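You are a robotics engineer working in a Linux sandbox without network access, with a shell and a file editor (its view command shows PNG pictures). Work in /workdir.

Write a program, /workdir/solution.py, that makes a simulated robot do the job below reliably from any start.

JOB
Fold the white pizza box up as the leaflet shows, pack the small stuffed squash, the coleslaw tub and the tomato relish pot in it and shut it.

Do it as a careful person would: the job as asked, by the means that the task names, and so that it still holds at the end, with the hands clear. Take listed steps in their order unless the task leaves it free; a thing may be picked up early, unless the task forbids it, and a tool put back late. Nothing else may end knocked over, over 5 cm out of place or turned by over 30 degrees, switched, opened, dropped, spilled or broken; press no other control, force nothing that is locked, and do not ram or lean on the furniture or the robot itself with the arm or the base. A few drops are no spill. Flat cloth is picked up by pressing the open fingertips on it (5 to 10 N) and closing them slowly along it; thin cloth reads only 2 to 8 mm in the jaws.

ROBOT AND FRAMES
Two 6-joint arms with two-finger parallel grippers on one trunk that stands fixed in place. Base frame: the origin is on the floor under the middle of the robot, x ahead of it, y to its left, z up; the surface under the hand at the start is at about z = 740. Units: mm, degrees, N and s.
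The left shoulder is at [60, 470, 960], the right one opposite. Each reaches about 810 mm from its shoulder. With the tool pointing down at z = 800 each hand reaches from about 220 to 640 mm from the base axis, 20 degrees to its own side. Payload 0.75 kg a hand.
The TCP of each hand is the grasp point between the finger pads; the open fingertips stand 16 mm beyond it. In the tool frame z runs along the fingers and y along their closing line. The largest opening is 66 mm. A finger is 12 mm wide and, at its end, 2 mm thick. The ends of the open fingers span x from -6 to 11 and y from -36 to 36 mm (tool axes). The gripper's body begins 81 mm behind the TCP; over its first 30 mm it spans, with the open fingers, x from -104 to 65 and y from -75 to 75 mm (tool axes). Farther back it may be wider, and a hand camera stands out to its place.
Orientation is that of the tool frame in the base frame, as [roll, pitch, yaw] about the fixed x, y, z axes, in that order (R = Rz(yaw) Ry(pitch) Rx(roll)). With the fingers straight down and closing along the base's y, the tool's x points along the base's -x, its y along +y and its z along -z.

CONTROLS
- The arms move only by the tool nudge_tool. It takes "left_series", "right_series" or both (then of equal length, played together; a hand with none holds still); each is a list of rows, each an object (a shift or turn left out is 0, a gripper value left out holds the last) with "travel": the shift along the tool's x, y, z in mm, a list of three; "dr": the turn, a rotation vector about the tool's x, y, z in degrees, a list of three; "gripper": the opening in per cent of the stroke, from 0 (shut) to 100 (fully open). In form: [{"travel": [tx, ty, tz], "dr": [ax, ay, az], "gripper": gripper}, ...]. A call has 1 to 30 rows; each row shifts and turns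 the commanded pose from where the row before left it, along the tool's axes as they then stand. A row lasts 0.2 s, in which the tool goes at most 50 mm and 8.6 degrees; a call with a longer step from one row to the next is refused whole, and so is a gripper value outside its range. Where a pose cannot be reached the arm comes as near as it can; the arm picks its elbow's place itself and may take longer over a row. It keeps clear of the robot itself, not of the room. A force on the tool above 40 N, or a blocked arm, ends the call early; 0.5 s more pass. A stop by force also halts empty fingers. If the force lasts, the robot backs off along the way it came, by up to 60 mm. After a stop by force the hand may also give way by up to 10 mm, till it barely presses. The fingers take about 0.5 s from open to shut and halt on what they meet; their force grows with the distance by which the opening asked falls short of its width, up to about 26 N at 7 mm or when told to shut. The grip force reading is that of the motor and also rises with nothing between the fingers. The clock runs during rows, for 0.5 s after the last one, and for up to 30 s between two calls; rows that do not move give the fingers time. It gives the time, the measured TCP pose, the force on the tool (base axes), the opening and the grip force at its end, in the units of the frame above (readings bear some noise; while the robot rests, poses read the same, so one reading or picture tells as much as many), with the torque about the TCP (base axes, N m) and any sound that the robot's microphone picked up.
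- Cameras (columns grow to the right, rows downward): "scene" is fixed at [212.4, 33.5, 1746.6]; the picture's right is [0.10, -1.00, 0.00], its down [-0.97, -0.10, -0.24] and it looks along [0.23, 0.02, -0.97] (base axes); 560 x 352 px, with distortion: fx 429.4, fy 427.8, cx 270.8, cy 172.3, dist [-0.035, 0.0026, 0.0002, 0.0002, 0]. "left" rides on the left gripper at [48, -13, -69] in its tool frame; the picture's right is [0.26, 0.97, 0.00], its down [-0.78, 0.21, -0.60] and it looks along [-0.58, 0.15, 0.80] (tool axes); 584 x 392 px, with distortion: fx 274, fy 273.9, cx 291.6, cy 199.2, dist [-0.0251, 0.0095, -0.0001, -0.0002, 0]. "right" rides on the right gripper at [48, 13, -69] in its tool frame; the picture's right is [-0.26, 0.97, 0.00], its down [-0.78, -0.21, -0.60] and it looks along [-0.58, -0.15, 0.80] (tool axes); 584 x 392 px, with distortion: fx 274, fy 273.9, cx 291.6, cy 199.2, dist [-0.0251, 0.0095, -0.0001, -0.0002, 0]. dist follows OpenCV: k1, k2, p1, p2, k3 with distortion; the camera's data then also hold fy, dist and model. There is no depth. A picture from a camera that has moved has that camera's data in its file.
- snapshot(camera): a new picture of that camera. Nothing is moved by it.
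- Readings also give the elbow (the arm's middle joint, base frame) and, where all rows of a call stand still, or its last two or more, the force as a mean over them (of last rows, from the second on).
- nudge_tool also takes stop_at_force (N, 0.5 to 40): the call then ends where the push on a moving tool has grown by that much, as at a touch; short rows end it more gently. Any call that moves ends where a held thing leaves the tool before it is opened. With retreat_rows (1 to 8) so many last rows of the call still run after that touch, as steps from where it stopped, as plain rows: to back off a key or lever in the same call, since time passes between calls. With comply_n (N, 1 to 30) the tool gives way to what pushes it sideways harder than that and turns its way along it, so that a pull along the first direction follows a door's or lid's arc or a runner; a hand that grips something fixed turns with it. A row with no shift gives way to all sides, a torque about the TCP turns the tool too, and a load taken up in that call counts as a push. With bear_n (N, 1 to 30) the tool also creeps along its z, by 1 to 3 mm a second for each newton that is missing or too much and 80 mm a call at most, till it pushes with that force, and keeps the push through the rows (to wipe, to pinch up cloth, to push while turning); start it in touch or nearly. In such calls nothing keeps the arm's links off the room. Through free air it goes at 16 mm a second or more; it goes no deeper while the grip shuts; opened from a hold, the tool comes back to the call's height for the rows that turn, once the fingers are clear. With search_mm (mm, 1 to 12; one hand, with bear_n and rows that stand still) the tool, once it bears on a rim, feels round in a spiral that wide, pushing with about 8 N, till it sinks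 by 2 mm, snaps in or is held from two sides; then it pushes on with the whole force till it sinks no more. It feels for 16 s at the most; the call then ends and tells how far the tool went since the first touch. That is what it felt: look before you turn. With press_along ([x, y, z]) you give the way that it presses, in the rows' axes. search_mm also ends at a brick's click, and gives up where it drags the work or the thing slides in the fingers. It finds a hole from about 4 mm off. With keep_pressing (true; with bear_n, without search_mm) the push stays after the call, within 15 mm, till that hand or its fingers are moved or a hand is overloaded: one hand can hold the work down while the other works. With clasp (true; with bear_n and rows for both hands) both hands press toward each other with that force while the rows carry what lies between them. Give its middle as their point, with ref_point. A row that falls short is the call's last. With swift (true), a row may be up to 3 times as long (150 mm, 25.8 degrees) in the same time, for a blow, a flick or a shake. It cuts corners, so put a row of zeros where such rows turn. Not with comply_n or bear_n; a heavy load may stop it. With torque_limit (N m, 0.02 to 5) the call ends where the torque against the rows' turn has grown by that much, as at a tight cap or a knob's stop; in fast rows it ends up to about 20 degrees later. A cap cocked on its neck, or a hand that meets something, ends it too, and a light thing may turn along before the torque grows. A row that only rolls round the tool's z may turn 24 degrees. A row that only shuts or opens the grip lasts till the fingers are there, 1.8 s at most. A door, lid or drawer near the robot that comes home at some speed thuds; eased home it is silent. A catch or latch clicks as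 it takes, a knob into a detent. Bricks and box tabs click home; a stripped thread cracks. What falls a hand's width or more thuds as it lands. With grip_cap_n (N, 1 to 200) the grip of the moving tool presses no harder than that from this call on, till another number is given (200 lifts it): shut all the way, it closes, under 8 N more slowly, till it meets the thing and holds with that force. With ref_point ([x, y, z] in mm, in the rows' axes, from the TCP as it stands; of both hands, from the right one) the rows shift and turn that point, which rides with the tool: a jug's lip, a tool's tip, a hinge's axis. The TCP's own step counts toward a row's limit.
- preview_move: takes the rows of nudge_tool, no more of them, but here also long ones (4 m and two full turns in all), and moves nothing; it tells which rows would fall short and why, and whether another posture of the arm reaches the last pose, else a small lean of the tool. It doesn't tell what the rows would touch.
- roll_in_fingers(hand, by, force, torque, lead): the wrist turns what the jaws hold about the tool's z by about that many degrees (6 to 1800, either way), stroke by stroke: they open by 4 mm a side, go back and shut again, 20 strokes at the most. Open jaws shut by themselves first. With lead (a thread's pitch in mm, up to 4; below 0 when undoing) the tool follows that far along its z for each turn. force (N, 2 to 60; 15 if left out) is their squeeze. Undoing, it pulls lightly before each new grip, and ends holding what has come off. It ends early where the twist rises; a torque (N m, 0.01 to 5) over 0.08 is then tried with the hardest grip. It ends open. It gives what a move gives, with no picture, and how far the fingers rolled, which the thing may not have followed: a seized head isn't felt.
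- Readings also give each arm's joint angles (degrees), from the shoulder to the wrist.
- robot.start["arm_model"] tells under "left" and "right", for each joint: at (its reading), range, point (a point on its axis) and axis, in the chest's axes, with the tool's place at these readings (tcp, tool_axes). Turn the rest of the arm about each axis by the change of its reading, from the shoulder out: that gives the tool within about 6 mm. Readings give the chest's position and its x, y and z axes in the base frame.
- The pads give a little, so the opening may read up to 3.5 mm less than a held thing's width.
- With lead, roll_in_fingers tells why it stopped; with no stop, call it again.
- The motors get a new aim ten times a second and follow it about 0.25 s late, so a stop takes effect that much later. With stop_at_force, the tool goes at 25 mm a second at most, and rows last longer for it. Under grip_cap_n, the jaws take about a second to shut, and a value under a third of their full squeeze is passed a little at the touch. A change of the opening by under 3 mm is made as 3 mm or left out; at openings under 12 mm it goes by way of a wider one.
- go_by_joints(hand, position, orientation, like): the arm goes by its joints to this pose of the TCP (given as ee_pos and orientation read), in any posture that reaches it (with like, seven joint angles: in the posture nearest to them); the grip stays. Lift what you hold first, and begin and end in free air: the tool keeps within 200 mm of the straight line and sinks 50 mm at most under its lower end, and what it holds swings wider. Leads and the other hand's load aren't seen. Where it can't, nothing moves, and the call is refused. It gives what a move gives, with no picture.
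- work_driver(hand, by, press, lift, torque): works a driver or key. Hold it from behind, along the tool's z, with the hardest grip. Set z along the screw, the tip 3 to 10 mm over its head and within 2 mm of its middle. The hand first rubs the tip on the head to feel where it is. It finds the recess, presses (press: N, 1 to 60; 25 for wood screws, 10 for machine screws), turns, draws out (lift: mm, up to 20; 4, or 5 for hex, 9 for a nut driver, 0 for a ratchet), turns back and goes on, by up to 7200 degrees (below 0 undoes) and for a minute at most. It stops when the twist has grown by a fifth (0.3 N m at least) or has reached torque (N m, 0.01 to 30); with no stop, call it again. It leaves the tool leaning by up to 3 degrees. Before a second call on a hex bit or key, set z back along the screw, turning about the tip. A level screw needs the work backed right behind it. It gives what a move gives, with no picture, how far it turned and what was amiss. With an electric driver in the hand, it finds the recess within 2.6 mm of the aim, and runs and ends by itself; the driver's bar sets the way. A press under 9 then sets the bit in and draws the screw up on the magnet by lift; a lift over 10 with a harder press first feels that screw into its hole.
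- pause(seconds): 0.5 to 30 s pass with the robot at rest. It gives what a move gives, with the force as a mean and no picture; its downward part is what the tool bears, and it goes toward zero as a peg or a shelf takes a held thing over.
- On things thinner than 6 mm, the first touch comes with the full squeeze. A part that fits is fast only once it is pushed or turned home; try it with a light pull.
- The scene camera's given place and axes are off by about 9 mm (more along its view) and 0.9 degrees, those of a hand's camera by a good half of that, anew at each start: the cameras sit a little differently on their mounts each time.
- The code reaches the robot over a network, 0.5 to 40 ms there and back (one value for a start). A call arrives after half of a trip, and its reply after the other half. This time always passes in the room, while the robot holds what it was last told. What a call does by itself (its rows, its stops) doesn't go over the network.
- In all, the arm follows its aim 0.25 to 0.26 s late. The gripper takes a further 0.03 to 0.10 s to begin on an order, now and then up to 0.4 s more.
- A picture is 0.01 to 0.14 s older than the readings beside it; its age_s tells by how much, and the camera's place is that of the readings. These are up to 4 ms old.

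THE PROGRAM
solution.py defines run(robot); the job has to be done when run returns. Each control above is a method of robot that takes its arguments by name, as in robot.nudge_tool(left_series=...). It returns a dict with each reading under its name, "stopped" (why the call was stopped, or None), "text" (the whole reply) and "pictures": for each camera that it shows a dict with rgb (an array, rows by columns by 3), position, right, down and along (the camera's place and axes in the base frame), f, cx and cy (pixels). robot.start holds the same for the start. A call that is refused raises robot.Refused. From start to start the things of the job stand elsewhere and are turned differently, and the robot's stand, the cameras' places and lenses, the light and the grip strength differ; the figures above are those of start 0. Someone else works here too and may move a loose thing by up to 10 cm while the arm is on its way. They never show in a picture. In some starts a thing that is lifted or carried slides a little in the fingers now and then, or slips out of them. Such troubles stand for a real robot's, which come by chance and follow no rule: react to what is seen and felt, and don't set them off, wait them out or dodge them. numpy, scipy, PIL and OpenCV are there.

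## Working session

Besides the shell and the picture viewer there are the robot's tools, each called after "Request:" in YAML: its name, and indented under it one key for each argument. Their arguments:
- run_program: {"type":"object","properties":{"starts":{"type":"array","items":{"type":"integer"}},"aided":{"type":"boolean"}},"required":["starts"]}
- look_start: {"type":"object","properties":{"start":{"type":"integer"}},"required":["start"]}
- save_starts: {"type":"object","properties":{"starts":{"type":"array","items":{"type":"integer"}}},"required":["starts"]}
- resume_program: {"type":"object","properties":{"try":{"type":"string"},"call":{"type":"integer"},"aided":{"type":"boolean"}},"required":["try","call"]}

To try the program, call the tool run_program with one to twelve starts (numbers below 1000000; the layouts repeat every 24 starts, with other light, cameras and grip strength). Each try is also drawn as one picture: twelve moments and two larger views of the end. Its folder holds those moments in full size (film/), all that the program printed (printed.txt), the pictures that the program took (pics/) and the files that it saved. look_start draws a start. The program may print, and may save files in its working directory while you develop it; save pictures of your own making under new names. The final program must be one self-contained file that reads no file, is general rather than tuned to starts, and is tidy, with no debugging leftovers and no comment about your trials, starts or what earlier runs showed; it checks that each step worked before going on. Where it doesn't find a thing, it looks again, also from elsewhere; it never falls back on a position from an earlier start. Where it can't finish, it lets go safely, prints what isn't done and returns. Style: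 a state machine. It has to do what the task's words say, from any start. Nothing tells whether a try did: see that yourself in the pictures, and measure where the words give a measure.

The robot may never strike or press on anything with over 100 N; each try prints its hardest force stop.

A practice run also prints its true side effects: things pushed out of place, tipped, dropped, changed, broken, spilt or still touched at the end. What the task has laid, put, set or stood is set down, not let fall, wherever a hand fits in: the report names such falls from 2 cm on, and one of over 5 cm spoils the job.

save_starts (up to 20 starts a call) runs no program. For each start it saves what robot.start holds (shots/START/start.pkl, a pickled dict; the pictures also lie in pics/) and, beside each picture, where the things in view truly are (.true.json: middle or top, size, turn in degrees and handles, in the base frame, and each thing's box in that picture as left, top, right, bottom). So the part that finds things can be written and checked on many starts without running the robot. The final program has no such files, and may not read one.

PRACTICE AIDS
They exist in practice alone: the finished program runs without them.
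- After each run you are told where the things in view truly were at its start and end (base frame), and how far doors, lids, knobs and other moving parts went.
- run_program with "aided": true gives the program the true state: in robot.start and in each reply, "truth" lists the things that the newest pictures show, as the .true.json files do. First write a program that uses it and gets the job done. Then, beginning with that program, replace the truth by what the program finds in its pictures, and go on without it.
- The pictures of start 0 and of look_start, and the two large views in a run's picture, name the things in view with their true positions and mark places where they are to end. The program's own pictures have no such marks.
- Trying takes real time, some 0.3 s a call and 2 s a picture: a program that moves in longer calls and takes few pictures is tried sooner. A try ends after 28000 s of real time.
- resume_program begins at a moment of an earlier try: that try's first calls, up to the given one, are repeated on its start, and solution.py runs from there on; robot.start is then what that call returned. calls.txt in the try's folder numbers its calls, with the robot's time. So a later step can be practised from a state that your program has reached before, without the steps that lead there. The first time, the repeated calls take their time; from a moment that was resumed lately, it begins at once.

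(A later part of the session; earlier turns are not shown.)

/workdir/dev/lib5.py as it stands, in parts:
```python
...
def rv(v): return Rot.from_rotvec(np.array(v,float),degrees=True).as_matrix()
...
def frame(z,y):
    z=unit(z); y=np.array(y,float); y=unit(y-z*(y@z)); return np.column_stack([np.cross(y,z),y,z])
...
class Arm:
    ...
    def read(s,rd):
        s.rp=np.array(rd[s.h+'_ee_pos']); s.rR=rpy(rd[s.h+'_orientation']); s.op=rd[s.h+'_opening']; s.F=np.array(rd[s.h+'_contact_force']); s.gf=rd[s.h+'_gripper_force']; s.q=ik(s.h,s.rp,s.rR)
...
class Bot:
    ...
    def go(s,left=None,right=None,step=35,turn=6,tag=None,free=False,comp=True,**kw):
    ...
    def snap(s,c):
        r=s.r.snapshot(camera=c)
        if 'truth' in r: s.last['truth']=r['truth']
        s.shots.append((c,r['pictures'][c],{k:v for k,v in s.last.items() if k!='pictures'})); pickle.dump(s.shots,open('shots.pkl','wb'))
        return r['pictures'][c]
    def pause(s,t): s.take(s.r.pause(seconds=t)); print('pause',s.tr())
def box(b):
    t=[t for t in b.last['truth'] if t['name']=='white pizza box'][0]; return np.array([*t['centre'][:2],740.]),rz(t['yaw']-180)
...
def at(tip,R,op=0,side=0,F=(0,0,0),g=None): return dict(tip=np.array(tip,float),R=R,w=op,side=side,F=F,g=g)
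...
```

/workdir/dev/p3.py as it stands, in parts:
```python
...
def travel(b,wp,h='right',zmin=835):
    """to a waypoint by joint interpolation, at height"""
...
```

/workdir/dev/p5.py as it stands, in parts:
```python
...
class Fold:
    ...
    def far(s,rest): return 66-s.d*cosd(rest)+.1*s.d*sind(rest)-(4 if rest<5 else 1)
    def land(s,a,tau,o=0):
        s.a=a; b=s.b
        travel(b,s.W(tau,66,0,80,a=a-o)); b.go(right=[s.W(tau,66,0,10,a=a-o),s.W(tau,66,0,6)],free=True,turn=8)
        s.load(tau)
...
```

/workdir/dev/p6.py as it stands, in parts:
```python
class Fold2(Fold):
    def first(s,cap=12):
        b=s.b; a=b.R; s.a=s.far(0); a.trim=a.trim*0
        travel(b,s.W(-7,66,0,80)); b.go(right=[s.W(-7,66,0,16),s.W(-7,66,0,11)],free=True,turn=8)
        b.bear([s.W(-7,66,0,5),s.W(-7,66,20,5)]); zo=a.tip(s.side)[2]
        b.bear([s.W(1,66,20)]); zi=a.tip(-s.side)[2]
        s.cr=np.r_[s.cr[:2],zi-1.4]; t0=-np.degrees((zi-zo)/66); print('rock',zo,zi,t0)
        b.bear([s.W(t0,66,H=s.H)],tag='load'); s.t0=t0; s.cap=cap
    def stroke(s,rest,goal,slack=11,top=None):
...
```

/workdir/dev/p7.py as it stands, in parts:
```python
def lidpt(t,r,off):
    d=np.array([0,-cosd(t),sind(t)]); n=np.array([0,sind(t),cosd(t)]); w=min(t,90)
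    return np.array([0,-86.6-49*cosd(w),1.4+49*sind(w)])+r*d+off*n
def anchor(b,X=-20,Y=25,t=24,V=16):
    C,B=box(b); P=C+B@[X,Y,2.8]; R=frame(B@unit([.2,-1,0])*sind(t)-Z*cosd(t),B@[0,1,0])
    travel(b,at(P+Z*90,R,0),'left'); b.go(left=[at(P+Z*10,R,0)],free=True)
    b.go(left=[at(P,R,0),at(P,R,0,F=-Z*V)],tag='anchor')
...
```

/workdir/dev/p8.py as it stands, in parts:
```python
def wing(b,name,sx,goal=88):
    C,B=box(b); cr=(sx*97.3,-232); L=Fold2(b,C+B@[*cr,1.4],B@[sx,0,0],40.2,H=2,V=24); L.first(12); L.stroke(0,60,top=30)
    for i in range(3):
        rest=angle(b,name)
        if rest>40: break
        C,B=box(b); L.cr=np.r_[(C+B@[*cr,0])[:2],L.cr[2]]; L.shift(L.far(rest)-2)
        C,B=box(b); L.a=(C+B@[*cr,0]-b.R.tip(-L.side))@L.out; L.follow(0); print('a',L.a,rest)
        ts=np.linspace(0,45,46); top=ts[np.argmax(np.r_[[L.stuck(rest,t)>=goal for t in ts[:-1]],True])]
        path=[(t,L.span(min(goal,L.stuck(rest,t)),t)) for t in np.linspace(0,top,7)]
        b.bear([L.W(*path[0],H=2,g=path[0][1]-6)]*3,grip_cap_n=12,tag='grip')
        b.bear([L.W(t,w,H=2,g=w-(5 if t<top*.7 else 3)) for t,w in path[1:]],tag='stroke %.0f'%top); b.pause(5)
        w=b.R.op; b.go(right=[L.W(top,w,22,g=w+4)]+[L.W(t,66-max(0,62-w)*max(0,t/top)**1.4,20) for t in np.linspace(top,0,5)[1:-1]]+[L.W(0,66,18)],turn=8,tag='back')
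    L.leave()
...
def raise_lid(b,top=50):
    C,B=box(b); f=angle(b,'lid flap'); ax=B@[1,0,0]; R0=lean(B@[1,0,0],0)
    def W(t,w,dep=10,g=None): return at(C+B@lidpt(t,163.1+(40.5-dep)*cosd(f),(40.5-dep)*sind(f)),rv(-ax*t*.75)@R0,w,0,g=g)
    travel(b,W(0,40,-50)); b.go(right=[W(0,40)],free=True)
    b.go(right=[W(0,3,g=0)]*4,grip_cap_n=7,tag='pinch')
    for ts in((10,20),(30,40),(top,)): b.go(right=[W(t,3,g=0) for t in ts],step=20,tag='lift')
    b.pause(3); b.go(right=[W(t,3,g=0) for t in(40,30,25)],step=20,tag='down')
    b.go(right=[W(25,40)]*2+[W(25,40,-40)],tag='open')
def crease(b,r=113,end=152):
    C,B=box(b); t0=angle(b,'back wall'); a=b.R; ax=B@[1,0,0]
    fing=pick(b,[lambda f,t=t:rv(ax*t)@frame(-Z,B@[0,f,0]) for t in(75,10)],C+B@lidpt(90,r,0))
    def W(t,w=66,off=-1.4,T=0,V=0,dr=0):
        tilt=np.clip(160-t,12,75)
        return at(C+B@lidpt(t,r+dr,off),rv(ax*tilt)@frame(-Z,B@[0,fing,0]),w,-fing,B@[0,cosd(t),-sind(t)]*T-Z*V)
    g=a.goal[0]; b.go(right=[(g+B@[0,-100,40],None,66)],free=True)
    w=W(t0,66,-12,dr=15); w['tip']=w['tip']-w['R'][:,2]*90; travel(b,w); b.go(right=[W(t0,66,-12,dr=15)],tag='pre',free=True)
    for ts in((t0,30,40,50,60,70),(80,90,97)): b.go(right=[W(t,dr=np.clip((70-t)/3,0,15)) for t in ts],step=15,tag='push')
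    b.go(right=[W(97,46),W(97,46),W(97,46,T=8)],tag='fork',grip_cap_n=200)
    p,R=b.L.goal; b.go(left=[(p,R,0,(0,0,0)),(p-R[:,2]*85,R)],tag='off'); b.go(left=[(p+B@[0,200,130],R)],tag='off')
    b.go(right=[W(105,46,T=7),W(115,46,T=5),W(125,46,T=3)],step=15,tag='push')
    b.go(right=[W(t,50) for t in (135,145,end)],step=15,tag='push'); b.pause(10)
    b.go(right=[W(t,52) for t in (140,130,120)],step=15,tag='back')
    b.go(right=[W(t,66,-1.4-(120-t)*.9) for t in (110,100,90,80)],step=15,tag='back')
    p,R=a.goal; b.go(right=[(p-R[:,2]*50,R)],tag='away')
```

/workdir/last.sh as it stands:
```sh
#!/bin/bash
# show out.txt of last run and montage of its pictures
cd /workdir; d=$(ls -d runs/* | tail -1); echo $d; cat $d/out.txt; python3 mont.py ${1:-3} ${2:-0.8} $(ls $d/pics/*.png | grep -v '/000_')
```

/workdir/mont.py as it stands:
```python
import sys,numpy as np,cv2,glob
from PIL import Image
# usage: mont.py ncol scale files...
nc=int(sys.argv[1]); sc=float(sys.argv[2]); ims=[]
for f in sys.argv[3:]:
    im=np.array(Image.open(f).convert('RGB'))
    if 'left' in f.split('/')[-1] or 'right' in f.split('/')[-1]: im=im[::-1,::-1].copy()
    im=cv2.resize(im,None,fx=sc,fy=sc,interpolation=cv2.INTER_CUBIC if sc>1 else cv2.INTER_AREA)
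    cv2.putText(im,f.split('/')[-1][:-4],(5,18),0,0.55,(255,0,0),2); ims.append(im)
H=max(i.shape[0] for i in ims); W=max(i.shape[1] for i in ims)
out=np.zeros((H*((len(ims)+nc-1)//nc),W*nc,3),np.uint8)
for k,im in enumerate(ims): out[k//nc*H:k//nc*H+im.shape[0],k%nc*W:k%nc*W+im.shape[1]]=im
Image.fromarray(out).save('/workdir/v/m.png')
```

```bash
cd /workdir && ./last.sh 2 0.8 | cut -c1-170
```

```text
runs/068_start12
slid r e [0.3 -4.0 0.1] tips [419.2 -32.0 769.1] [419.7 -40.6 769.1] F [-5.0 -6.4 2.0] op 8.6 23.3 wt=81 iw=99 fw=90 lfe=90 ls=90 rs=89 lbe=64 rbe=61 box 424,-121,742 3 0
e r e [0.1 -2.5 -0.2] tips [466.2 -182.3 742.7] [493.7 -198.4 745.4] F [5.5 3.2 18.8] op 32.0 0.0 lbe=136 iw=97 box 424,-122,741 3 0
e r e [-1.3 -2.8 -0.1] tips [464.6 -182.6 742.8] [502.2 -171.6 746.2] F [0.5 -1.2 16.2] op 39.4 0.0 lbe=166 box 422,-122,741 3 0
pause box 422,-122,741 3 0
left r e [-1.5 1.9 -1.3] tips [464.2 -178.5 821.5] [496.1 -220.5 826.2] F [-0.9 -0.2 -2.2] op 53.0 0.0 lbe=98 box 424,-121,741 3 0
e r e [-1.8 -2.6 -0.1] tips [360.7 -205.2 745.7] [386.3 -187.0 742.7] F [-3.0 -3.5 21.2] op 31.6 0.1 rbe=150 box 423,-123,741 3 0
e r e [-2.7 -2.0 -0.4] tips [347.2 -178.9 746.0] [385.8 -185.9 742.4] F [1.0 2.2 20.3] op 39.4 0.1 rbe=172 box 423,-123,741 3 0
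pause box 423,-123,741 3 0
left r e [0.5 -1.6 -0.6] tips [361.6 -231.2 827.0] [389.4 -185.9 822.2] F [-0.6 -0.8 -2.4] op 53.4 0.1 rbe=101 box 424,-122,741 3 0
rock 735.629167214882 742.188229921164 -5.694039555024381
STOP stopped in row 2 (right hand): the force on the tool passed its limit at 41 N (the readings are from after the stop); the commanded pose is now the measured one []
load r e [0.0 0.0 0.0] tips [290.5 -365.1 743.4] [356.3 -362.2 742.8] F [-2.1 0.0 1.1] op 65.9 0.0 box 424,-122,742 3 0 stopped in row 2 (right hand): the force on the to
STOP stopped in row 5 (right hand): the force on the tool passed its limit at 50 N (the readings are from after the stop); the commanded pose is now the measured one []
grip r e [0.0 0.0 0.0] tips [298.6 -364.4 740.3] [351.1 -362.2 742.9] F [-3.0 0.0 5.9] op 52.6 4.3 box 424,-122,742 3 0 stopped in row 5 (right hand): the force on the to
stroke r e [-6.6 -5.7 0.5] tips [298.2 -366.1 749.4] [350.0 -364.0 742.6] F [-9.6 -4.5 26.0] op 52.3 0.1 box 424,-122,742 3 0
stroke r e [-4.2 -6.4 -1.1] tips [306.3 -366.5 758.2] [350.4 -365.0 742.6] F [-5.0 -4.6 20.8] op 46.8 0.1 box 424,-122,742 3 0
stroke r e [-4.9 -7.3 -1.6] tips [311.8 -366.9 766.6] [350.8 -365.7 743.0] F [-7.6 -4.8 21.9] op 45.6 0.0 box 424,-122,742 3 0
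back 46 r e [-5.8 -2.5 1.2] tips [289.4 -363.2 744.2] [353.7 -360.8 742.7] F [-2.4 -2.0 14.8] op 64.4 0.1 box 427,-119,742 3 0
touch r e [-0.6 -0.2 0.2] tips [295.5 -358.4 742.4] [360.9 -355.1 742.4] F [-2.2 -0.3 23.5] op 65.5 0.0 box 427,-119,742 3 0
load r e [-0.7 -0.3 -0.0] tips [295.4 -358.5 742.4] [360.9 -355.2 742.4] F [0.6 1.7 24.1] op 65.5 0.0 box 427,-119,742 3 0
a 18.886796679553143 0.5
grip r e [-0.2 -1.0 -0.0] tips [302.8 -359.1 742.4] [359.6 -355.6 742.4] F [-2.2 -1.4 23.3] op 56.9 8.9 box 426,-119,742 3 0
stroke 45 r e [1.9 -2.7 -1.1] tips [312.6 -360.2 762.2] [360.1 -357.7 742.5] F [-2.0 -2.2 24.2] op 51.5 0.0 box 426,-119,742 3 0
stroke 45 r e [0.9 -3.5 -2.1] tips [327.3 -360.0 774.9] [359.7 -358.4 742.3] F [0.9 -0.3 17.7] op 46.0 0.0 box 425,-119,742 3 0
pause box 425,-119,742 3 0
back r e [-2.4 -0.5 0.8] tips [292.4 -358.9 743.5] [358.2 -355.3 743.0] F [3.6 2.1 9.6] op 65.9 0.1 box 425,-119,742 3 0
touch r e [0.2 0.4 -0.0] tips [294.2 -357.8 742.3] [360.0 -354.3 742.5] F [1.0 1.0 19.7] op 65.9 0.0 box 425,-119,742 3 0
load r e [0.3 0.4 -0.2] tips [294.5 -357.9 742.2] [359.9 -354.3 742.4] F [0.4 1.6 23.4] op 65.5 0.0 box 425,-119,742 3 0
a 19.989741566588805 0.2
grip r e [0.1 0.1 0.2] tips [300.7 -358.0 742.8] [359.1 -354.5 742.6] F [-5.0 -1.2 22.3] op 58.5 9.4 box 424,-119,742 3 0
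stroke 45 r e [2.2 -1.8 -1.4] tips [311.2 -359.3 762.0] [359.6 -356.5 742.3] F [-1.5 -1.9 26.3] op 52.3 0.0 box 424,-119,742 3 0
stroke 45 r e [2.1 -2.4 -2.5] tips [327.3 -358.8 774.7] [359.9 -357.4 742.2] F [0.4 -1.3 20.2] op 46.0 0.1 box 424,-119,742 3 0
pause box 424,-119,742 3 0
back r e [-1.4 0.5 0.5] tips [292.5 -357.7 743.3] [358.3 -354.3 742.7] F [3.9 2.5 6.6] op 65.9 0.1 box 424,-119,742 3 0
touch r e [1.2 0.7 0.0] tips [294.2 -357.6 742.3] [360.0 -353.9 742.6] F [-0.4 1.0 22.4] op 65.9 0.1 box 424,-119,742 3 0
load r e [1.0 0.6 -0.1] tips [294.0 -357.8 742.4] [359.8 -354.0 742.6] F [0.8 2.6 22.5] op 65.9 0.1 box 424,-119,742 3 0
a 20.915666891610858 0.3
grip r e [-0.1 -0.1 -0.0] tips [300.6 -358.3 742.7] [357.8 -354.6 742.5] F [-3.6 -0.6 23.0] op 57.3 4.9 box 422,-120,742 3 0
stroke 45 r e [1.7 -1.6 -1.3] tips [310.1 -359.1 762.7] [358.7 -356.4 742.6] F [-3.5 -1.4 25.5] op 52.6 0.1 box 422,-120,742 3 0
stroke 45 r e [1.1 -2.6 -2.1] tips [325.8 -359.0 775.9] [358.9 -357.4 742.3] F [-1.1 -1.4 16.3] op 47.2 0.1 box 422,-120,742 3 0
pause box 422,-120,742 3 0
back r e [-3.1 -0.9 0.8] tips [290.8 -359.4 743.8] [356.6 -355.3 743.0] F [3.8 2.8 2.0] op 65.9 0.1 box 421,-121,741 3 0
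left r e [0.3 -0.0 2.5] tips [288.4 -358.5 828.7] [354.1 -355.0 825.0] F [-0.2 -0.6 -2.5] op 65.9 0.0 box 421,-121,742 3 0
rock 739.5805540075887 742.8345883947702 -2.8248854056960404
load r e [-4.6 -2.2 -0.1] tips [504.2 -351.0 742.6] [569.5 -347.5 739.6] F [-2.2 -0.4 25.6] op 65.5 0.0 box 419,-121,742 3 0
grip r e [-1.7 -2.2 0.1] tips [506.1 -351.2 742.9] [569.5 -347.5 739.9] F [7.6 1.1 22.2] op 63.6 11.1 box 420,-121,742 3 0
stroke r e [-3.9 -1.6 0.2] tips [503.4 -350.6 742.9] [565.0 -347.1 751.6] F [6.7 1.6 21.7] op 62.4 10.6 llw=17 box 418,-121,742 3 0
stroke r e [-4.8 -0.3 0.8] tips [503.0 -349.2 743.4] [559.7 -345.9 763.1] F [6.1 1.1 20.8] op 60.1 10.4 llw=34 box 418,-121,742 3 0
stroke r e [-6.1 0.9 -0.2] tips [505.0 -347.7 744.2] [548.2 -345.1 768.9] F [6.6 0.7 13.6] op 49.9 5.9 llw=40 box 414,-120,742 2 0
back 46 r e [-3.8 -1.9 -0.3] tips [504.9 -351.3 742.6] [570.6 -346.6 742.4] F [-4.2 -0.7 23.2] op 65.9 0.0 llw=20 box 413,-121,742 2 0
touch r e [-2.2 -0.3 0.1] tips [490.1 -351.1 742.8] [555.1 -347.7 743.0] F [2.6 -0.1 19.0] op 65.1 0.0 box 413,-120,742 2 0
load r e [-2.5 -0.4 -0.0] tips [490.0 -351.2 742.8] [554.6 -347.8 742.8] F [8.2 2.0 23.8] op 64.7 0.1 box 413,-120,742 2 0
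a 28.491724694919235 20.1
grip r e [-0.5 -0.4 0.2] tips [490.2 -351.3 742.7] [554.1 -347.9 743.2] F [11.4 2.1 20.6] op 64.0 11.2 llw=22 box 413,-120,742 2 0
stroke 38 r e [-4.0 1.2 0.1] tips [486.9 -349.7 743.2] [541.0 -346.7 761.9] F [4.3 1.7 23.9] op 57.3 4.8 llw=55 box 411,-120,742 1 0
stroke 38 r e [-5.3 4.4 -0.6] tips [486.0 -346.1 743.4] [520.9 -344.5 770.3] F [5.4 3.1 17.4] op 44.1 0.0 llw=90 box 411,-121,742 1 0
pause box 411,-121,742 1 0
back r e [-2.1 0.9 0.1] tips [488.1 -350.6 742.7] [553.9 -346.0 743.0] F [-4.5 -0.9 26.4] op 65.9 0.8 llw=49 box 410,-121,742 1 0
left r e [-1.5 -0.1 -8.8] tips [494.6 -350.7 814.1] [559.9 -347.5 817.3] F [-0.1 -0.3 -2.6] op 65.5 0.0 box 415,-120,742 1 0
rock 739.4486494264851 743.0220352350794 -3.102120081884852
load r e [-2.2 0.1 -0.1] tips [417.8 -397.1 742.7] [418.3 -463.0 739.6] F [2.2 -0.8 24.8] op 65.9 0.7 box 415,-120,742 1 0
grip r e [-2.5 -4.9 0.2] tips [417.4 -403.6 743.0] [418.1 -462.4 740.1] F [2.8 -4.1 19.9] op 58.9 9.9 box 415,-124,742 1 0
stroke r e [-1.2 -5.2 0.1] tips [418.7 -403.4 743.2] [419.4 -460.6 751.3] F [-5.5 -5.2 28.1] op 57.7 10.2 lf=16 box 415,-124,742 1 0
stroke r e [-0.3 -4.3 0.9] tips [419.8 -402.8 744.2] [420.3 -455.5 762.5] F [-3.9 -5.1 25.0] op 55.8 8.1 lf=32 box 415,-124,742 1 0
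stroke r e [0.7 -4.4 1.2] tips [420.8 -403.3 745.1] [421.1 -448.4 771.5] F [-0.4 -3.2 21.5] op 52.3 6.5 lf=48 box 415,-124,742 1 0
back 45 r e [-1.8 -7.0 0.4] tips [418.1 -404.8 743.1] [419.1 -469.9 743.7] F [2.3 -2.4 7.4] op 65.1 0.0 lf=19 box 415,-124,741 1 0
touch r e [0.2 -0.4 -0.2] tips [420.2 -397.1 742.8] [420.8 -463.0 742.9] F [3.5 -0.2 16.4] op 65.9 0.1 box 415,-122,742 1 0
load r e [0.3 -0.2 -0.2] tips [420.3 -397.3 742.5] [420.9 -462.4 742.6] F [3.4 -2.7 28.4] op 65.1 0.0 box 415,-122,742 1 0
a 23.332693173725556 18.7
grip r e [0.2 0.6 0.0] tips [420.3 -397.1 742.9] [420.8 -457.2 742.7] F [5.2 -1.0 18.3] op 60.1 10.6 lf=21 box 415,-122,742 1 0
stroke r e [1.7 0.6 1.2] tips [422.0 -396.5 743.9] [422.3 -450.2 758.9] F [-1.8 -1.6 24.9] op 55.8 11.6 lf=47 box 415,-122,742 1 0
stroke r e [2.5 -2.4 1.4] tips [422.3 -402.0 745.1] [423.2 -440.0 769.0] F [1.1 -3.6 20.9] op 44.9 6.6 lf=67 box 415,-122,742 1 0
stroke r e [3.6 -9.2 2.3] tips [423.3 -408.6 746.5] [424.0 -432.9 774.0] F [1.7 -6.3 21.4] op 36.7 10.0 lf=80 box 415,-122,742 1 0
close r e [4.0 -15.6 8.1] tips [423.4 -409.5 746.2] [424.1 -433.2 773.6] F [-4.2 -10.0 30.9] op 36.3 13.7 box 415,-122,742 1 0
back 95 r e [-1.6 -8.8 1.0] tips [418.1 -406.5 743.4] [419.1 -472.0 744.3] F [0.8 -1.7 6.6] op 65.5 0.0 lf=42 box 411,-116,741 2 0
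touch r e [-0.2 0.2 0.0] tips [420.6 -378.7 742.7] [421.9 -444.6 742.9] F [2.3 -0.2 22.2] op 65.9 0.1 box 411,-111,742 2 0
load r e [-0.4 0.4 0.1] tips [420.4 -378.7 742.7] [421.6 -444.1 742.8] F [5.1 -2.3 22.7] op 65.5 0.1 box 411,-111,742 2 0
a 30.871309114509845 42.2
grip r e [-1.2 4.3 -0.1] tips [419.9 -379.0 742.7] [420.3 -428.5 742.5] F [4.6 0.8 17.5] op 49.5 2.2 lf=58 box 411,-112,742 2 0
stroke r e [0.3 5.2 -0.2] tips [421.6 -378.2 743.8] [421.9 -416.9 754.6] F [-2.0 -0.5 26.6] op 40.2 0.1 lf=87 box 411,-112,742 2 0
stroke r e [1.5 5.5 -0.3] tips [422.8 -377.3 745.0] [423.0 -403.1 760.4] F [0.6 -0.6 21.6] op 30.0 0.1 lf=113 box 411,-112,742 2 0
stroke r e [2.2 4.3 -1.2] tips [423.3 -377.8 745.1] [423.6 -389.5 757.8] F [2.6 0.3 19.9] op 17.2 0.0 lf=142 box 411,-112,742 2 0
close r e [2.3 1.5 1.6] tips [423.3 -378.1 745.0] [423.8 -396.4 765.1] F [4.9 1.6 16.8] op 27.3 0.0 lf=124 box 411,-112,742 2 0
back 137 r e [-0.7 -1.8 0.5] tips [419.8 -380.9 742.9] [421.7 -446.4 743.5] F [0.4 -1.3 13.2] op 65.5 0.1 lf=73 box 411,-112,742 2 0
touch r e [0.7 -0.6 -0.1] tips [421.2 -363.4 742.5] [422.7 -428.9 742.6] F [0.5 -1.1 29.1] op 65.5 0.1 box 411,-112,742 2 0
load r e [0.3 -0.4 0.2] tips [421.2 -363.3 742.7] [421.9 -428.4 742.6] F [7.7 -2.4 19.4] op 65.1 0.0 box 411,-112,742 2 0
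a 47.248906052534245 72.7
sweep r e [-3.2 -3.6 1.3] tips [417.2 -367.3 743.7] [417.8 -387.5 746.0] F [7.3 0.2 13.0] op 20.3 1.3 lf=172 box 410,-112,742 2 0
pause box 410,-112,742 2 0
back r e [-5.0 -4.4 1.0] tips [414.9 -368.2 743.2] [417.0 -433.6 747.4] F [1.4 -0.3 6.0] op 65.5 0.1 lf=103 box 409,-112,742 1 0
left r e [-1.8 -1.1 2.2] tips [418.9 -370.5 824.6] [420.0 -436.3 828.3] F [-0.9 -0.3 -2.5] op 65.9 0.1 box 410,-111,742 1 0
```

```bash
cd /workdir; tail -1 runs/068_start12/calls.txt; python3 - <<'EOF'
s=open('dev/p8.py').read()
s=s.replace("def wing(b,name,sx,goal=88):","def wing(b,name,sx,goal=88,hang=False):")
s=s.replace("H=2,V=24); L.first(12); L.stroke(0,60,top=30)\n    for i in range(3):","H=2,V=24)\n    if hang: L.t0=-6; L.cap=11; L.land(L.far(0),-6)\n    else: L.first(12)\n    L.stroke(0,60,top=30)\n    for i in range(3):")
open('dev/p8.py','w').write(s)
EOF
cat > dev/e44.py <<'EOF'
def main(b):
    b.snap('scene'); wing(b,'right lid wing',-1,hang=True)
    b.go(right=[(b.R.goal[0]+[60,-80,50],None)],free=True); b.snap('scene')
    anchor(b,-20,5,28,18); raise_lid(b); crease(b); b.snap('scene')
EOF
cat dev/lib5.py dev/p3.py dev/p5.py dev/p6.py dev/p7.py dev/p8.py dev/e44.py > solution.py
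```

```text
286 558.5 s snapshot
```

Request:
resume_program:
  try: "runs/068_start12"
  call: 285
  aided: true

```text
start 12: the program ran to its end; ended at 652 s after 48 calls; force stops 4, the hardest at 50 N; side effects: none; picture: runs/069_start12/film.png
truly, at the start (base frame, mm): white pizza box middle [422.0, -164.0, 741.0], turned -180.0 degrees; small stuffed squash middle [593.0, 152.0, 768.0], turned -86.0 degrees; white pizza box inside top [422.0, -165.0, 743.0], turned -180.0 degrees; coleslaw tub middle [473.0, 145.0, 769.0], turned -86.0 degrees; tomato relish pot middle [396.0, 140.0, 765.0], turned -86.0 degrees; cherry cheese board middle [518.0, 147.0, 745.0], turned -86.0 degrees; white pizza box right side middle [296.0, -164.0, 741.0], turned to -0.0 degrees (shut 90.0, open 0.0); white pizza box back wall middle [422.0, -275.0, 741.0], turned to -0.0 degrees (shut 90.0, open 0.0); white pizza box front wall middle [422.0, -53.0, 741.0], turned to -0.0 degrees (shut 90.0, open 0.0); white pizza box right back ear middle [296.0, -275.0, 741.0], turned to 0.0 degrees (shut 90.0, open 0.0); white pizza box right front ear middle [296.0, -52.0, 741.0], turned to -0.0 degrees (shut 90.0, open 0.0); white pizza box wall top middle [421.0, -25.0, 741.0], turned to -0.0 degrees (shut 90.0, open 0.0); white pizza box left side middle [548.0, -163.0, 741.0], turned to 0.0 degrees (shut 90.0, open 0.0); white pizza box inner wall middle [421.0, 3.0, 741.0], turned to -0.0 degrees (shut 90.0, open 0.0); white pizza box left back ear middle [548.0, -274.0, 741.0], turned to 0.0 degrees (shut 90.0, open 0.0); white pizza box left front ear middle [548.0, -51.0, 741.0], turned to -0.0 degrees (shut 90.0, open 0.0)
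truly, at the end (base frame, mm): white pizza box middle [411.0, -112.0, 741.0], turned -178.0 degrees; small stuffed squash middle [593.0, 152.0, 768.0], turned -86.0 degrees; white pizza box inside top [411.0, -113.0, 743.0], turned -178.0 degrees; coleslaw tub middle [473.0, 145.0, 769.0], turned -86.0 degrees; tomato relish pot middle [396.0, 140.0, 765.0], turned -86.0 degrees; white pizza box wall top middle [409.0, -28.0, 791.0], turned to 82.3 degrees (shut 90.0, open 0.0); white pizza box front wall middle [409.0, -25.0, 766.0], turned to 89.5 degrees (shut 90.0, open 0.0); white pizza box inner wall middle [409.0, -32.0, 767.0], turned to 96.8 degrees (shut 90.0, open 0.0); white pizza box lid flap middle [420.0, -405.0, 761.0], turned to 103.3 degrees (shut 90.0, open 0.0); white pizza box lid middle [418.0, -329.0, 742.0], turned to -0.0 degrees (shut 90.0, open 0.0); white pizza box left lid wing middle [527.0, -329.0, 756.0], turned to 49.4 degrees (shut 90.0, open 0.0); white pizza box left front ear middle [481.0, -26.0, 766.0], turned to 89.6 degrees (shut 90.0, open 0.0); cherry cheese board middle [518.0, 147.0, 745.0], turned -86.0 degrees; white pizza box right lid wing middle [307.0, -335.0, 755.0], turned to 45.0 degrees (shut 90.0, open 0.0); white pizza box back wall middle [414.0, -223.0, 742.0], turned to 0.0 degrees (shut 90.0, open 0.0); white pizza box left back ear middle [488.0, -189.0, 766.0], turned to 97.4 degrees (shut 90.0, open 0.0)
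truly, parts that move: white pizza box right side turns from 90 (shut) to 0 (open) degrees: -0 at the start, -0 to 88.9 on the way, 88.8 at the end; white pizza box back wall turns from 90 (shut) to 0 (open) degrees: -0 at the start, -0.7 to 0.2 on the way, 0 at the end; white pizza box front wall turns from 90 (shut) to 0 (open) degrees: -0 at the start, -0 to 89.6 on the way, 89.5 at the end; white pizza box right back ear turns from 90 (shut) to 0 (open) degrees: 0 at the start, 0 to 172 on the way, 100.8 at the end; white pizza box right front ear turns from 90 (shut) to 0 (open) degrees: -0 at the start, -0 to -0 on the way, -0 at the end; white pizza box wall top turns from 90 (shut) to 0 (open) degrees: -0 at the start, -0 to 82.3 on the way, 82.3 at the end; white pizza box left side turns from 90 (shut) to 0 (open) degrees: 0 at the start, 0 to 89.9 on the way, 89.6 at the end; white pizza box inner wall turns from 90 (shut) to 0 (open) degrees: -0 at the start, -0 to 99.1 on the way, 96.8 at the end
```

```bash
cd /workdir && ./last.sh 3 0.8 | cut -c1-170
```

```text
runs/069_start12
touch r e [-1.2 -0.6 -0.2] tips [271.8 -346.3 735.8] [337.3 -344.7 742.6] F [0.2 1.3 16.7] op 65.9 0.1 lf=103 rbe=101 llw=49 rs=89 lbe=98 wt=82 fw=90 box 410,-111,742 1 0
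load r e [-1.1 -0.7 -0.1] tips [271.9 -346.4 735.5] [337.4 -344.7 742.5] F [-3.1 0.8 25.0] op 65.9 0.0 box 410,-111,742 1 0
grip r e [0.3 -0.7 -0.1] tips [279.1 -346.1 736.1] [337.3 -344.7 742.4] F [-2.9 -0.6 21.8] op 58.5 8.5 box 410,-111,742 1 0
stroke r e [0.4 -2.2 -0.4] tips [280.5 -347.6 748.2] [337.9 -346.2 742.3] F [-8.2 -4.9 30.7] op 57.7 8.7 rlw=18 ls=90 box 410,-111,742 1 0
stroke r e [1.0 -3.1 -0.7] tips [285.3 -348.3 759.4] [338.0 -347.1 742.3] F [-3.4 -5.7 25.8] op 55.4 8.6 rlw=36 box 410,-111,742 1 0
stroke r e [-0.7 -3.6 -1.3] tips [292.1 -348.8 768.0] [335.0 -347.5 742.5] F [-4.2 -5.6 21.5] op 49.9 6.6 rlw=52 box 410,-111,742 1 0
back 46 r e [-3.9 -0.0 0.0] tips [269.0 -345.0 742.8] [334.1 -344.6 742.4] F [-2.0 0.7 13.9] op 65.1 0.1 rlw=23 box 410,-111,742 1 0
touch r e [1.6 0.6 -0.3] tips [280.1 -344.8 742.0] [345.9 -343.4 742.5] F [0.7 2.0 19.1] op 65.9 0.1 box 411,-111,742 1 0
load r e [1.8 0.6 -0.3] tips [280.5 -344.8 741.9] [346.0 -343.4 742.5] F [-1.1 1.5 24.6] op 65.5 0.0 box 411,-111,742 1 0
a 28.222112632961522 22.9
grip r e [0.7 0.1 -0.1] tips [283.6 -345.3 742.3] [345.6 -343.8 742.4] F [-4.8 -1.1 25.4] op 62.0 8.7 box 410,-111,742 2 0
stroke 36 r e [1.0 -1.6 -0.6] tips [292.8 -346.7 759.5] [345.9 -345.6 742.2] F [-5.5 -4.8 27.8] op 55.8 3.4 rlw=55 box 410,-111,742 2 0
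stroke 36 r e [-0.4 -2.6 1.1] tips [305.8 -347.0 773.0] [346.6 -346.6 742.2] F [-6.8 -3.9 28.7] op 51.1 0.0 rlw=78 box 410,-111,742 2 0
pause rlw=83 box 410,-111,742 2 0
back r e [-3.7 1.6 0.3] tips [276.9 -343.7 743.0] [341.5 -342.2 742.5] F [-0.9 4.1 12.2] op 64.7 0.0 rlw=45 box 410,-111,742 2 0
left r e [-0.9 -0.2 -1.6] tips [273.4 -345.6 824.3] [338.8 -344.2 820.8] F [-0.8 -0.5 -2.4] op 65.5 0.1 box 410,-111,742 2 0
anchor l e [1.7 5.3 -1.8] tips [391.5 -101.3 741.0] F [1.3 -1.6 22.7] op 0.0 16.1 iw=97 box 411,-112,741 2 0
pinch r e [0.8 -2.0 -0.9] tips [421.5 -393.3 770.2] [422.5 -417.9 770.2] F [-0.1 -0.5 1.7] op 24.6 0.0 box 411,-112,741 2 0
lift r e [-0.7 -0.2 -1.7] tips [419.8 -381.3 837.8] F [-0.3 0.2 -2.6] op 2.0 0.0 box 411,-112,741 2 0
lift r e [-1.6 0.1 -0.0] tips [417.4 -336.6 896.0] F [-3.3 -3.4 0.1] op 0.0 18.1 box 411,-112,741 2 0
lift r e [-1.0 -0.6 -0.5] tips [416.9 -308.3 917.2] F [-2.7 -2.4 -0.5] op 0.0 17.6 box 411,-112,741 2 0
pause box 411,-112,741 2 0
down r e [0.3 -1.5 0.7] tips [420.5 -373.6 855.7] F [4.6 1.8 -0.7] op 0.0 18.1 box 411,-112,741 2 0
open r e [-0.9 -1.7 -1.4] tips [417.5 -323.9 886.2] [418.9 -361.8 899.7] F [0.4 0.2 -3.2] op 40.2 0.1 box 411,-112,741 2 0
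STOP stopped in row 3 (right hand): the force on the tool passed its limit at 40 N (the readings are from after the stop); the commanded pose is now the measured one []
pre r e [0.0 0.0 0.0] tips [433.2 -435.4 819.5] [433.2 -451.3 755.6] F [-2.4 1.7 0.5] op 65.9 0.1 box 411,-112,741 2 0 stopped in row 3 (right hand): the force on the too
STOP stopped in row 7 (right hand): the force on the tool passed its limit at 40 N (the readings are from after the stop); the commanded pose is now the measured one []
push r e [0.0 0.0 0.0] tips [433.1 -395.4 816.6] [434.0 -412.8 753.1] F [-0.5 0.5 0.8] op 65.9 0.0 box 411,-113,741 2 0 stopped in row 7 (right hand): the force on the to
push r e [-1.0 -3.2 -6.5] tips [411.8 -159.1 954.7] [412.2 -189.8 896.4] F [0.9 -1.7 -2.4] op 65.9 0.1 box 411,-112,741 2 0
fork r e [-2.1 -8.0 -14.8] tips [411.1 -172.9 928.3] [411.0 -195.0 887.9] F [-0.7 0.5 1.3] op 46.0 0.0 box 411,-112,741 2 0
off l e [8.4 -3.4 35.5] tips [389.7 -72.3 853.8] F [2.9 -4.3 -1.2] op 0.0 16.1 box 411,-112,741 2 0
off l e [1.0 2.7 25.5] tips [384.6 94.7 898.9] F [3.3 -2.6 -0.9] op 0.0 16.4 box 411,-112,741 2 0
push r e [0.7 -8.6 -10.0] tips [411.5 -105.8 899.6] [412.0 -144.0 874.0] F [-3.5 -1.7 0.4] op 46.0 0.1 box 411,-112,741 2 0
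push r e [-1.1 -6.2 -8.7] tips [407.7 -57.0 845.9] [409.5 -106.0 836.5] F [-3.9 -4.6 -0.3] op 49.9 0.0 box 411,-112,741 2 0
pause box 411,-112,741 2 0
back r e [1.3 -5.7 -7.5] tips [412.2 -108.6 914.5] [413.2 -150.0 881.5] F [4.8 2.3 -1.0] op 53.0 0.0 box 411,-112,741 2 0
back r e [-0.3 -3.1 -2.8] tips [415.6 -249.2 955.1] [415.9 -267.0 891.6] F [0.4 0.9 0.5] op 65.9 0.0 box 411,-112,741 2 0
away r e [-0.9 -2.3 -2.1] tips [416.9 -296.8 968.9] [416.9 -314.1 905.3] F [-0.2 0.5 -1.8] op 65.9 0.0 box 411,-112,741 2 0
```

```bash
cd /workdir && python3 - <<'EOF'
s=open('dev/p8.py').read()
s=s.replace("b.go(right=[W(0,3,g=0)]*4,grip_cap_n=7,tag='pinch')","b.go(right=[W(0,10)],grip_cap_n=200); b.go(right=[W(0,3,g=0)]*5,grip_cap_n=8.5,tag='pinch')")
s=s.replace("    g=a.goal[0]; b.go(right=[(g+B@[0,-100,40],None,66)],free=True)\n    w=W(t0,66,-12,dr=15)","    if t0<10: raise Abort\n    g=a.goal[0]; b.go(right=[(g+B@[0,-100,40],None,66)],free=True)\n    w=W(t0,66,-12,dr=15)")
open('dev/p8.py','w').write(s)
EOF
cat > dev/e44.py <<'EOF'
def main(b):
    b.snap('scene')
    anchor(b,-20,5,28,18); raise_lid(b); crease(b); b.snap('scene')
EOF
cat dev/lib5.py dev/p3.py dev/p5.py dev/p6.py dev/p7.py dev/p8.py dev/e44.py > solution.py; grep -n snapshot runs/069_start12/calls.txt | tail -3
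```

```text
286:286 558.5 s snapshot
306:306 591.6 s snapshot
333:333 652.4 s snapshot
```

Request:
resume_program:
  try: "runs/069_start12"
  call: 305
  aided: true

```text
start 12: the program ran to its end; ended at 617 s after 14 calls; force stops 0; side effects: supper box is still touched; picture: runs/070_start12/film.png
truly, at the start (base frame, mm): white pizza box middle [422.0, -164.0, 741.0], turned -180.0 degrees; small stuffed squash middle [593.0, 152.0, 768.0], turned -86.0 degrees; white pizza box inside top [422.0, -165.0, 743.0], turned -180.0 degrees; coleslaw tub middle [473.0, 145.0, 769.0], turned -86.0 degrees; tomato relish pot middle [396.0, 140.0, 765.0], turned -86.0 degrees; cherry cheese board middle [518.0, 147.0, 745.0], turned -86.0 degrees; white pizza box right side middle [296.0, -164.0, 741.0], turned to -0.0 degrees (shut 90.0, open 0.0); white pizza box back wall middle [422.0, -275.0, 741.0], turned to -0.0 degrees (shut 90.0, open 0.0); white pizza box front wall middle [422.0, -53.0, 741.0], turned to -0.0 degrees (shut 90.0, open 0.0); white pizza box right back ear middle [296.0, -275.0, 741.0], turned to 0.0 degrees (shut 90.0, open 0.0); white pizza box right front ear middle [296.0, -52.0, 741.0], turned to -0.0 degrees (shut 90.0, open 0.0); white pizza box wall top middle [421.0, -25.0, 741.0], turned to -0.0 degrees (shut 90.0, open 0.0); white pizza box left side middle [548.0, -163.0, 741.0], turned to 0.0 degrees (shut 90.0, open 0.0); white pizza box inner wall middle [421.0, 3.0, 741.0], turned to -0.0 degrees (shut 90.0, open 0.0); white pizza box left back ear middle [548.0, -274.0, 741.0], turned to 0.0 degrees (shut 90.0, open 0.0); white pizza box left front ear middle [548.0, -51.0, 741.0], turned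 to -0.0 degrees (shut 90.0, open 0.0)
truly, at the end (base frame, mm): white pizza box middle [410.0, -110.0, 741.0], turned -178.0 degrees; small stuffed squash middle [593.0, 152.0, 768.0], turned -86.0 degrees; coleslaw tub middle [473.0, 145.0, 769.0], turned -86.0 degrees; tomato relish pot middle [396.0, 140.0, 765.0], turned -86.0 degrees; white pizza box inner wall middle [408.0, -31.0, 767.0], turned to 96.8 degrees (shut 90.0, open 0.0); white pizza box front wall middle [408.0, -24.0, 766.0], turned to 89.5 degrees (shut 90.0, open 0.0); white pizza box wall top middle [408.0, -27.0, 791.0], turned to 82.3 degrees (shut 90.0, open 0.0); white pizza box right side middle [308.0, -113.0, 766.0], turned to 88.8 degrees (shut 90.0, open 0.0); white pizza box right back ear middle [337.0, -191.0, 766.0], turned to 100.8 degrees (shut 90.0, open 0.0); white pizza box lid flap middle [418.0, -398.0, 811.0], turned to 86.4 degrees (shut 90.0, open 0.0); white pizza box left side middle [512.0, -108.0, 766.0], turned to 89.7 degrees (shut 90.0, open 0.0); white pizza box back wall middle [413.0, -221.0, 744.0], turned to 6.9 degrees (shut 90.0, open 0.0); white pizza box left back ear middle [487.0, -188.0, 766.0], turned to 97.4 degrees (shut 90.0, open 0.0); white pizza box lid middle [416.0, -324.0, 769.0], turned to 8.7 degrees (shut 90.0, open 0.0); white pizza box left lid wing middle [525.0, -320.0, 784.0], turned to 49.4 degrees (shut 90.0, open 0.0); white pizza box right lid wing middle [306.0, -327.0, 783.0], turned to 45.1 degrees (shut 90.0, open 0.0)
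truly, parts that move: white pizza box right side turns from 90 (shut) to 0 (open) degrees: -0 at the start, -0 to 88.8 on the way, 88.8 at the end; white pizza box back wall turns from 90 (shut) to 0 (open) degrees: -0 at the start, -0.1 to 27.3 on the way, 6.9 at the end; white pizza box front wall turns from 90 (shut) to 0 (open) degrees: -0 at the start, -0 to 89.5 on the way, 89.5 at the end; white pizza box right back ear turns from 90 (shut) to 0 (open) degrees: 0 at the start, 0 to 100.8 on the way, 100.8 at the end; white pizza box right front ear turns from 90 (shut) to 0 (open) degrees: -0 at the start, -0 to -0 on the way, -0 at the end; white pizza box wall top turns from 90 (shut) to 0 (open) degrees: -0 at the start, -0 to 82.3 on the way, 82.3 at the end; white pizza box left side turns from 90 (shut) to 0 (open) degrees: 0 at the start, 0 to 89.7 on the way, 89.7 at the end; white pizza box inner wall turns from 90 (shut) to 0 (open) degrees: -0 at the start, -0 to 96.9 on the way, 96.8 at the end
```

```bash
cd /workdir && ./last.sh 3 0.8 | cut -c1-170
```

```text
runs/070_start12
anchor l e [2.9 3.8 -1.6] tips [392.8 -103.0 741.2] F [5.8 -7.6 18.0] op 0.0 16.4 iw=97 fw=90 wt=82 rs=89 rbe=101 ls=90 lbe=98 lf=103 rlw=45 box 410,-111,741 2 0
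pinch r e [-1.8 -4.7 -1.8] tips [418.3 -407.3 769.3] F [-1.9 -1.1 8.7] op 2.3 9.3 lf=92 llw=49 box 410,-111,741 2 0
lift r e [-0.1 -6.6 -1.1] tips [419.2 -386.7 838.5] F [-0.1 -3.4 -2.2] op 2.7 10.2 lf=87 l=10 bw=11 box 410,-111,741 2 0
lift r e [0.9 -8.2 -0.0] tips [418.7 -343.9 896.0] F [-1.9 -4.5 -0.7] op 2.7 9.4 lf=83 l=17 bw=25 box 410,-111,741 2 0
lift r e [1.4 -5.8 -0.1] tips [418.1 -311.3 916.7] [418.2 -313.7 918.6] F [-3.6 -5.1 1.0] op 3.1 9.3 lf=81 l=27 bw=27 box 410,-111,741 2 0
pause box 410,-110,741 2 0
down r e [0.6 -4.6 -0.3] tips [419.6 -374.1 854.2] [419.7 -377.1 855.3] F [4.9 0.0 -0.8] op 3.1 7.6 lf=86 l=16 bw=12 box 410,-110,741 2 0
open r e [-2.7 -0.2 -1.0] tips [414.5 -321.2 886.8] [416.1 -359.2 899.8] F [-0.3 -0.3 -3.0] op 40.2 0.0 bw=7 l=9 box 410,-110,741 2 0
```

```bash
cd /workdir; cat >> dev/p8.py <<'EOF'
def raise_lid(b,sx=1,r=75,top=62):
    C,B=box(b); ax=B@[1,0,0]; fing=sx*(1 if (frame(-Z,B@[1,0,0])[:,0]@B[:,1])<0 else -1); R0=frame(-Z,B@[sx*fing,0,0])
    def W(t,w,h=7,g=None,a=2): return at(C+B@(lidpt(t,r,h)+[sx*(97.3-a),0,0]),rv(-ax*t*.45)@R0,w,-fing,g=g)
    travel(b,W(0,50,90,a=6)); b.go(right=[W(0,50,5,a=6)],free=True)
    b.go(right=[W(0,w,h,a=a) for w,h,a in((36,5,4),(28,6,3),(20,8,2),(12,9,2))]+[W(0,3,9,g=0)]*3,grip_cap_n=16,tag='pinch')
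    for ts in((10,20),(30,40),(50,top)): b.go(right=[W(t,3,9,g=0) for t in ts],step=20,tag='lift')
    b.pause(4); b.go(right=[W(t,3,9,g=0) for t in(50,40,32)],step=20,tag='down')
    b.go(right=[W(32,w,9,a=5) for w in(15,30,45,50)],tag='open'); b.go(right=[(b.R.goal[0]+Z*90,None)],tag='up')
EOF
cat dev/lib5.py dev/p3.py dev/p5.py dev/p6.py dev/p7.py dev/p8.py dev/e44.py > solution.py
```

```text
(no output)
```

Request:
resume_program:
  try: "runs/069_start12"
  call: 305
  aided: true

```text
start 12: the program ran to its end; ended at 653 s after 29 calls; force stops 0; side effects: none; picture: runs/071_start12/film.png
truly, at the start (base frame, mm): white pizza box middle [422.0, -164.0, 741.0], turned -180.0 degrees; small stuffed squash middle [593.0, 152.0, 768.0], turned -86.0 degrees; white pizza box inside top [422.0, -165.0, 743.0], turned -180.0 degrees; coleslaw tub middle [473.0, 145.0, 769.0], turned -86.0 degrees; tomato relish pot middle [396.0, 140.0, 765.0], turned -86.0 degrees; cherry cheese board middle [518.0, 147.0, 745.0], turned -86.0 degrees; white pizza box right side middle [296.0, -164.0, 741.0], turned to -0.0 degrees (shut 90.0, open 0.0); white pizza box back wall middle [422.0, -275.0, 741.0], turned to -0.0 degrees (shut 90.0, open 0.0); white pizza box front wall middle [422.0, -53.0, 741.0], turned to -0.0 degrees (shut 90.0, open 0.0); white pizza box right back ear middle [296.0, -275.0, 741.0], turned to 0.0 degrees (shut 90.0, open 0.0); white pizza box right front ear middle [296.0, -52.0, 741.0], turned to -0.0 degrees (shut 90.0, open 0.0); white pizza box wall top middle [421.0, -25.0, 741.0], turned to -0.0 degrees (shut 90.0, open 0.0); white pizza box left side middle [548.0, -163.0, 741.0], turned to 0.0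 degrees (shut 90.0, open 0.0); white pizza box inner wall middle [421.0, 3.0, 741.0], turned to -0.0 degrees (shut 90.0, open 0.0); white pizza box left back ear middle [548.0, -274.0, 741.0], turned to 0.0 degrees (shut 90.0, open 0.0); white pizza box left front ear middle [548.0, -51.0, 741.0], turned to -0.0 degrees (shut 90.0, open 0.0)
truly, at the end (base frame, mm): white pizza box middle [408.0, -97.0, 741.0], turned -178.0 degrees; small stuffed squash middle [593.0, 152.0, 768.0], turned -86.0 degrees; white pizza box inside top [408.0, -99.0, 743.0], turned -178.0 degrees; coleslaw tub middle [473.0, 145.0, 769.0], turned -86.0 degrees; tomato relish pot middle [396.0, 140.0, 765.0], turned -86.0 degrees; white pizza box lid flap middle [412.0, -228.0, 937.0], turned to 103.7 degrees (shut 90.0, open 0.0); white pizza box lid middle [412.0, -232.0, 858.0], turned to 31.1 degrees (shut 90.0, open 0.0); white pizza box wall top middle [406.0, -14.0, 791.0], turned to 82.4 degrees (shut 90.0, open 0.0); white pizza box left lid wing middle [523.0, -218.0, 863.0], turned to 40.5 degrees (shut 90.0, open 0.0); white pizza box front wall middle [406.0, -10.0, 766.0], turned to 89.5 degrees (shut 90.0, open 0.0); white pizza box inner wall middle [406.0, -17.0, 767.0], turned to 96.7 degrees (shut 90.0, open 0.0); white pizza box right lid wing middle [299.0, -225.0, 863.0], turned to 34.9 degrees (shut 90.0, open 0.0); cherry cheese board middle [518.0, 147.0, 745.0], turned -86.0 degrees; white pizza box back wall middle [411.0, -200.0, 760.0], turned to 47.8 degrees (shut 90.0, open 0.0); white pizza box left back ear middle [485.0, -175.0, 767.0], turned to 97.8 degrees (shut 90.0, open 0.0); white pizza box right back ear middle [335.0, -177.0, 767.0], turned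 to 101.1 degrees (shut 90.0, open 0.0)
truly, parts that move: white pizza box right side turns from 90 (shut) to 0 (open) degrees: -0 at the start, -0 to 88.8 on the way, 88.7 at the end; white pizza box back wall turns from 90 (shut) to 0 (open) degrees: -0 at the start, -0.1 to 91.3 on the way, 47.8 at the end; white pizza box front wall turns from 90 (shut) to 0 (open) degrees: -0 at the start, -0 to 89.5 on the way, 89.5 at the end; white pizza box right back ear turns from 90 (shut) to 0 (open) degrees: 0 at the start, 0 to 101.2 on the way, 101.1 at the end; white pizza box right front ear turns from 90 (shut) to 0 (open) degrees: -0 at the start, -0 to 89.8 on the way, 89.7 at the end; white pizza box wall top turns from 90 (shut) to 0 (open) degrees: -0 at the start, -0 to 82.4 on the way, 82.4 at the end; white pizza box left side turns from 90 (shut) to 0 (open) degrees: 0 at the start, 0 to 89.7 on the way, 88.8 at the end; white pizza box inner wall turns from 90 (shut) to 0 (open) degrees: -0 at the start, -0 to 96.9 on the way, 96.7 at the end
```

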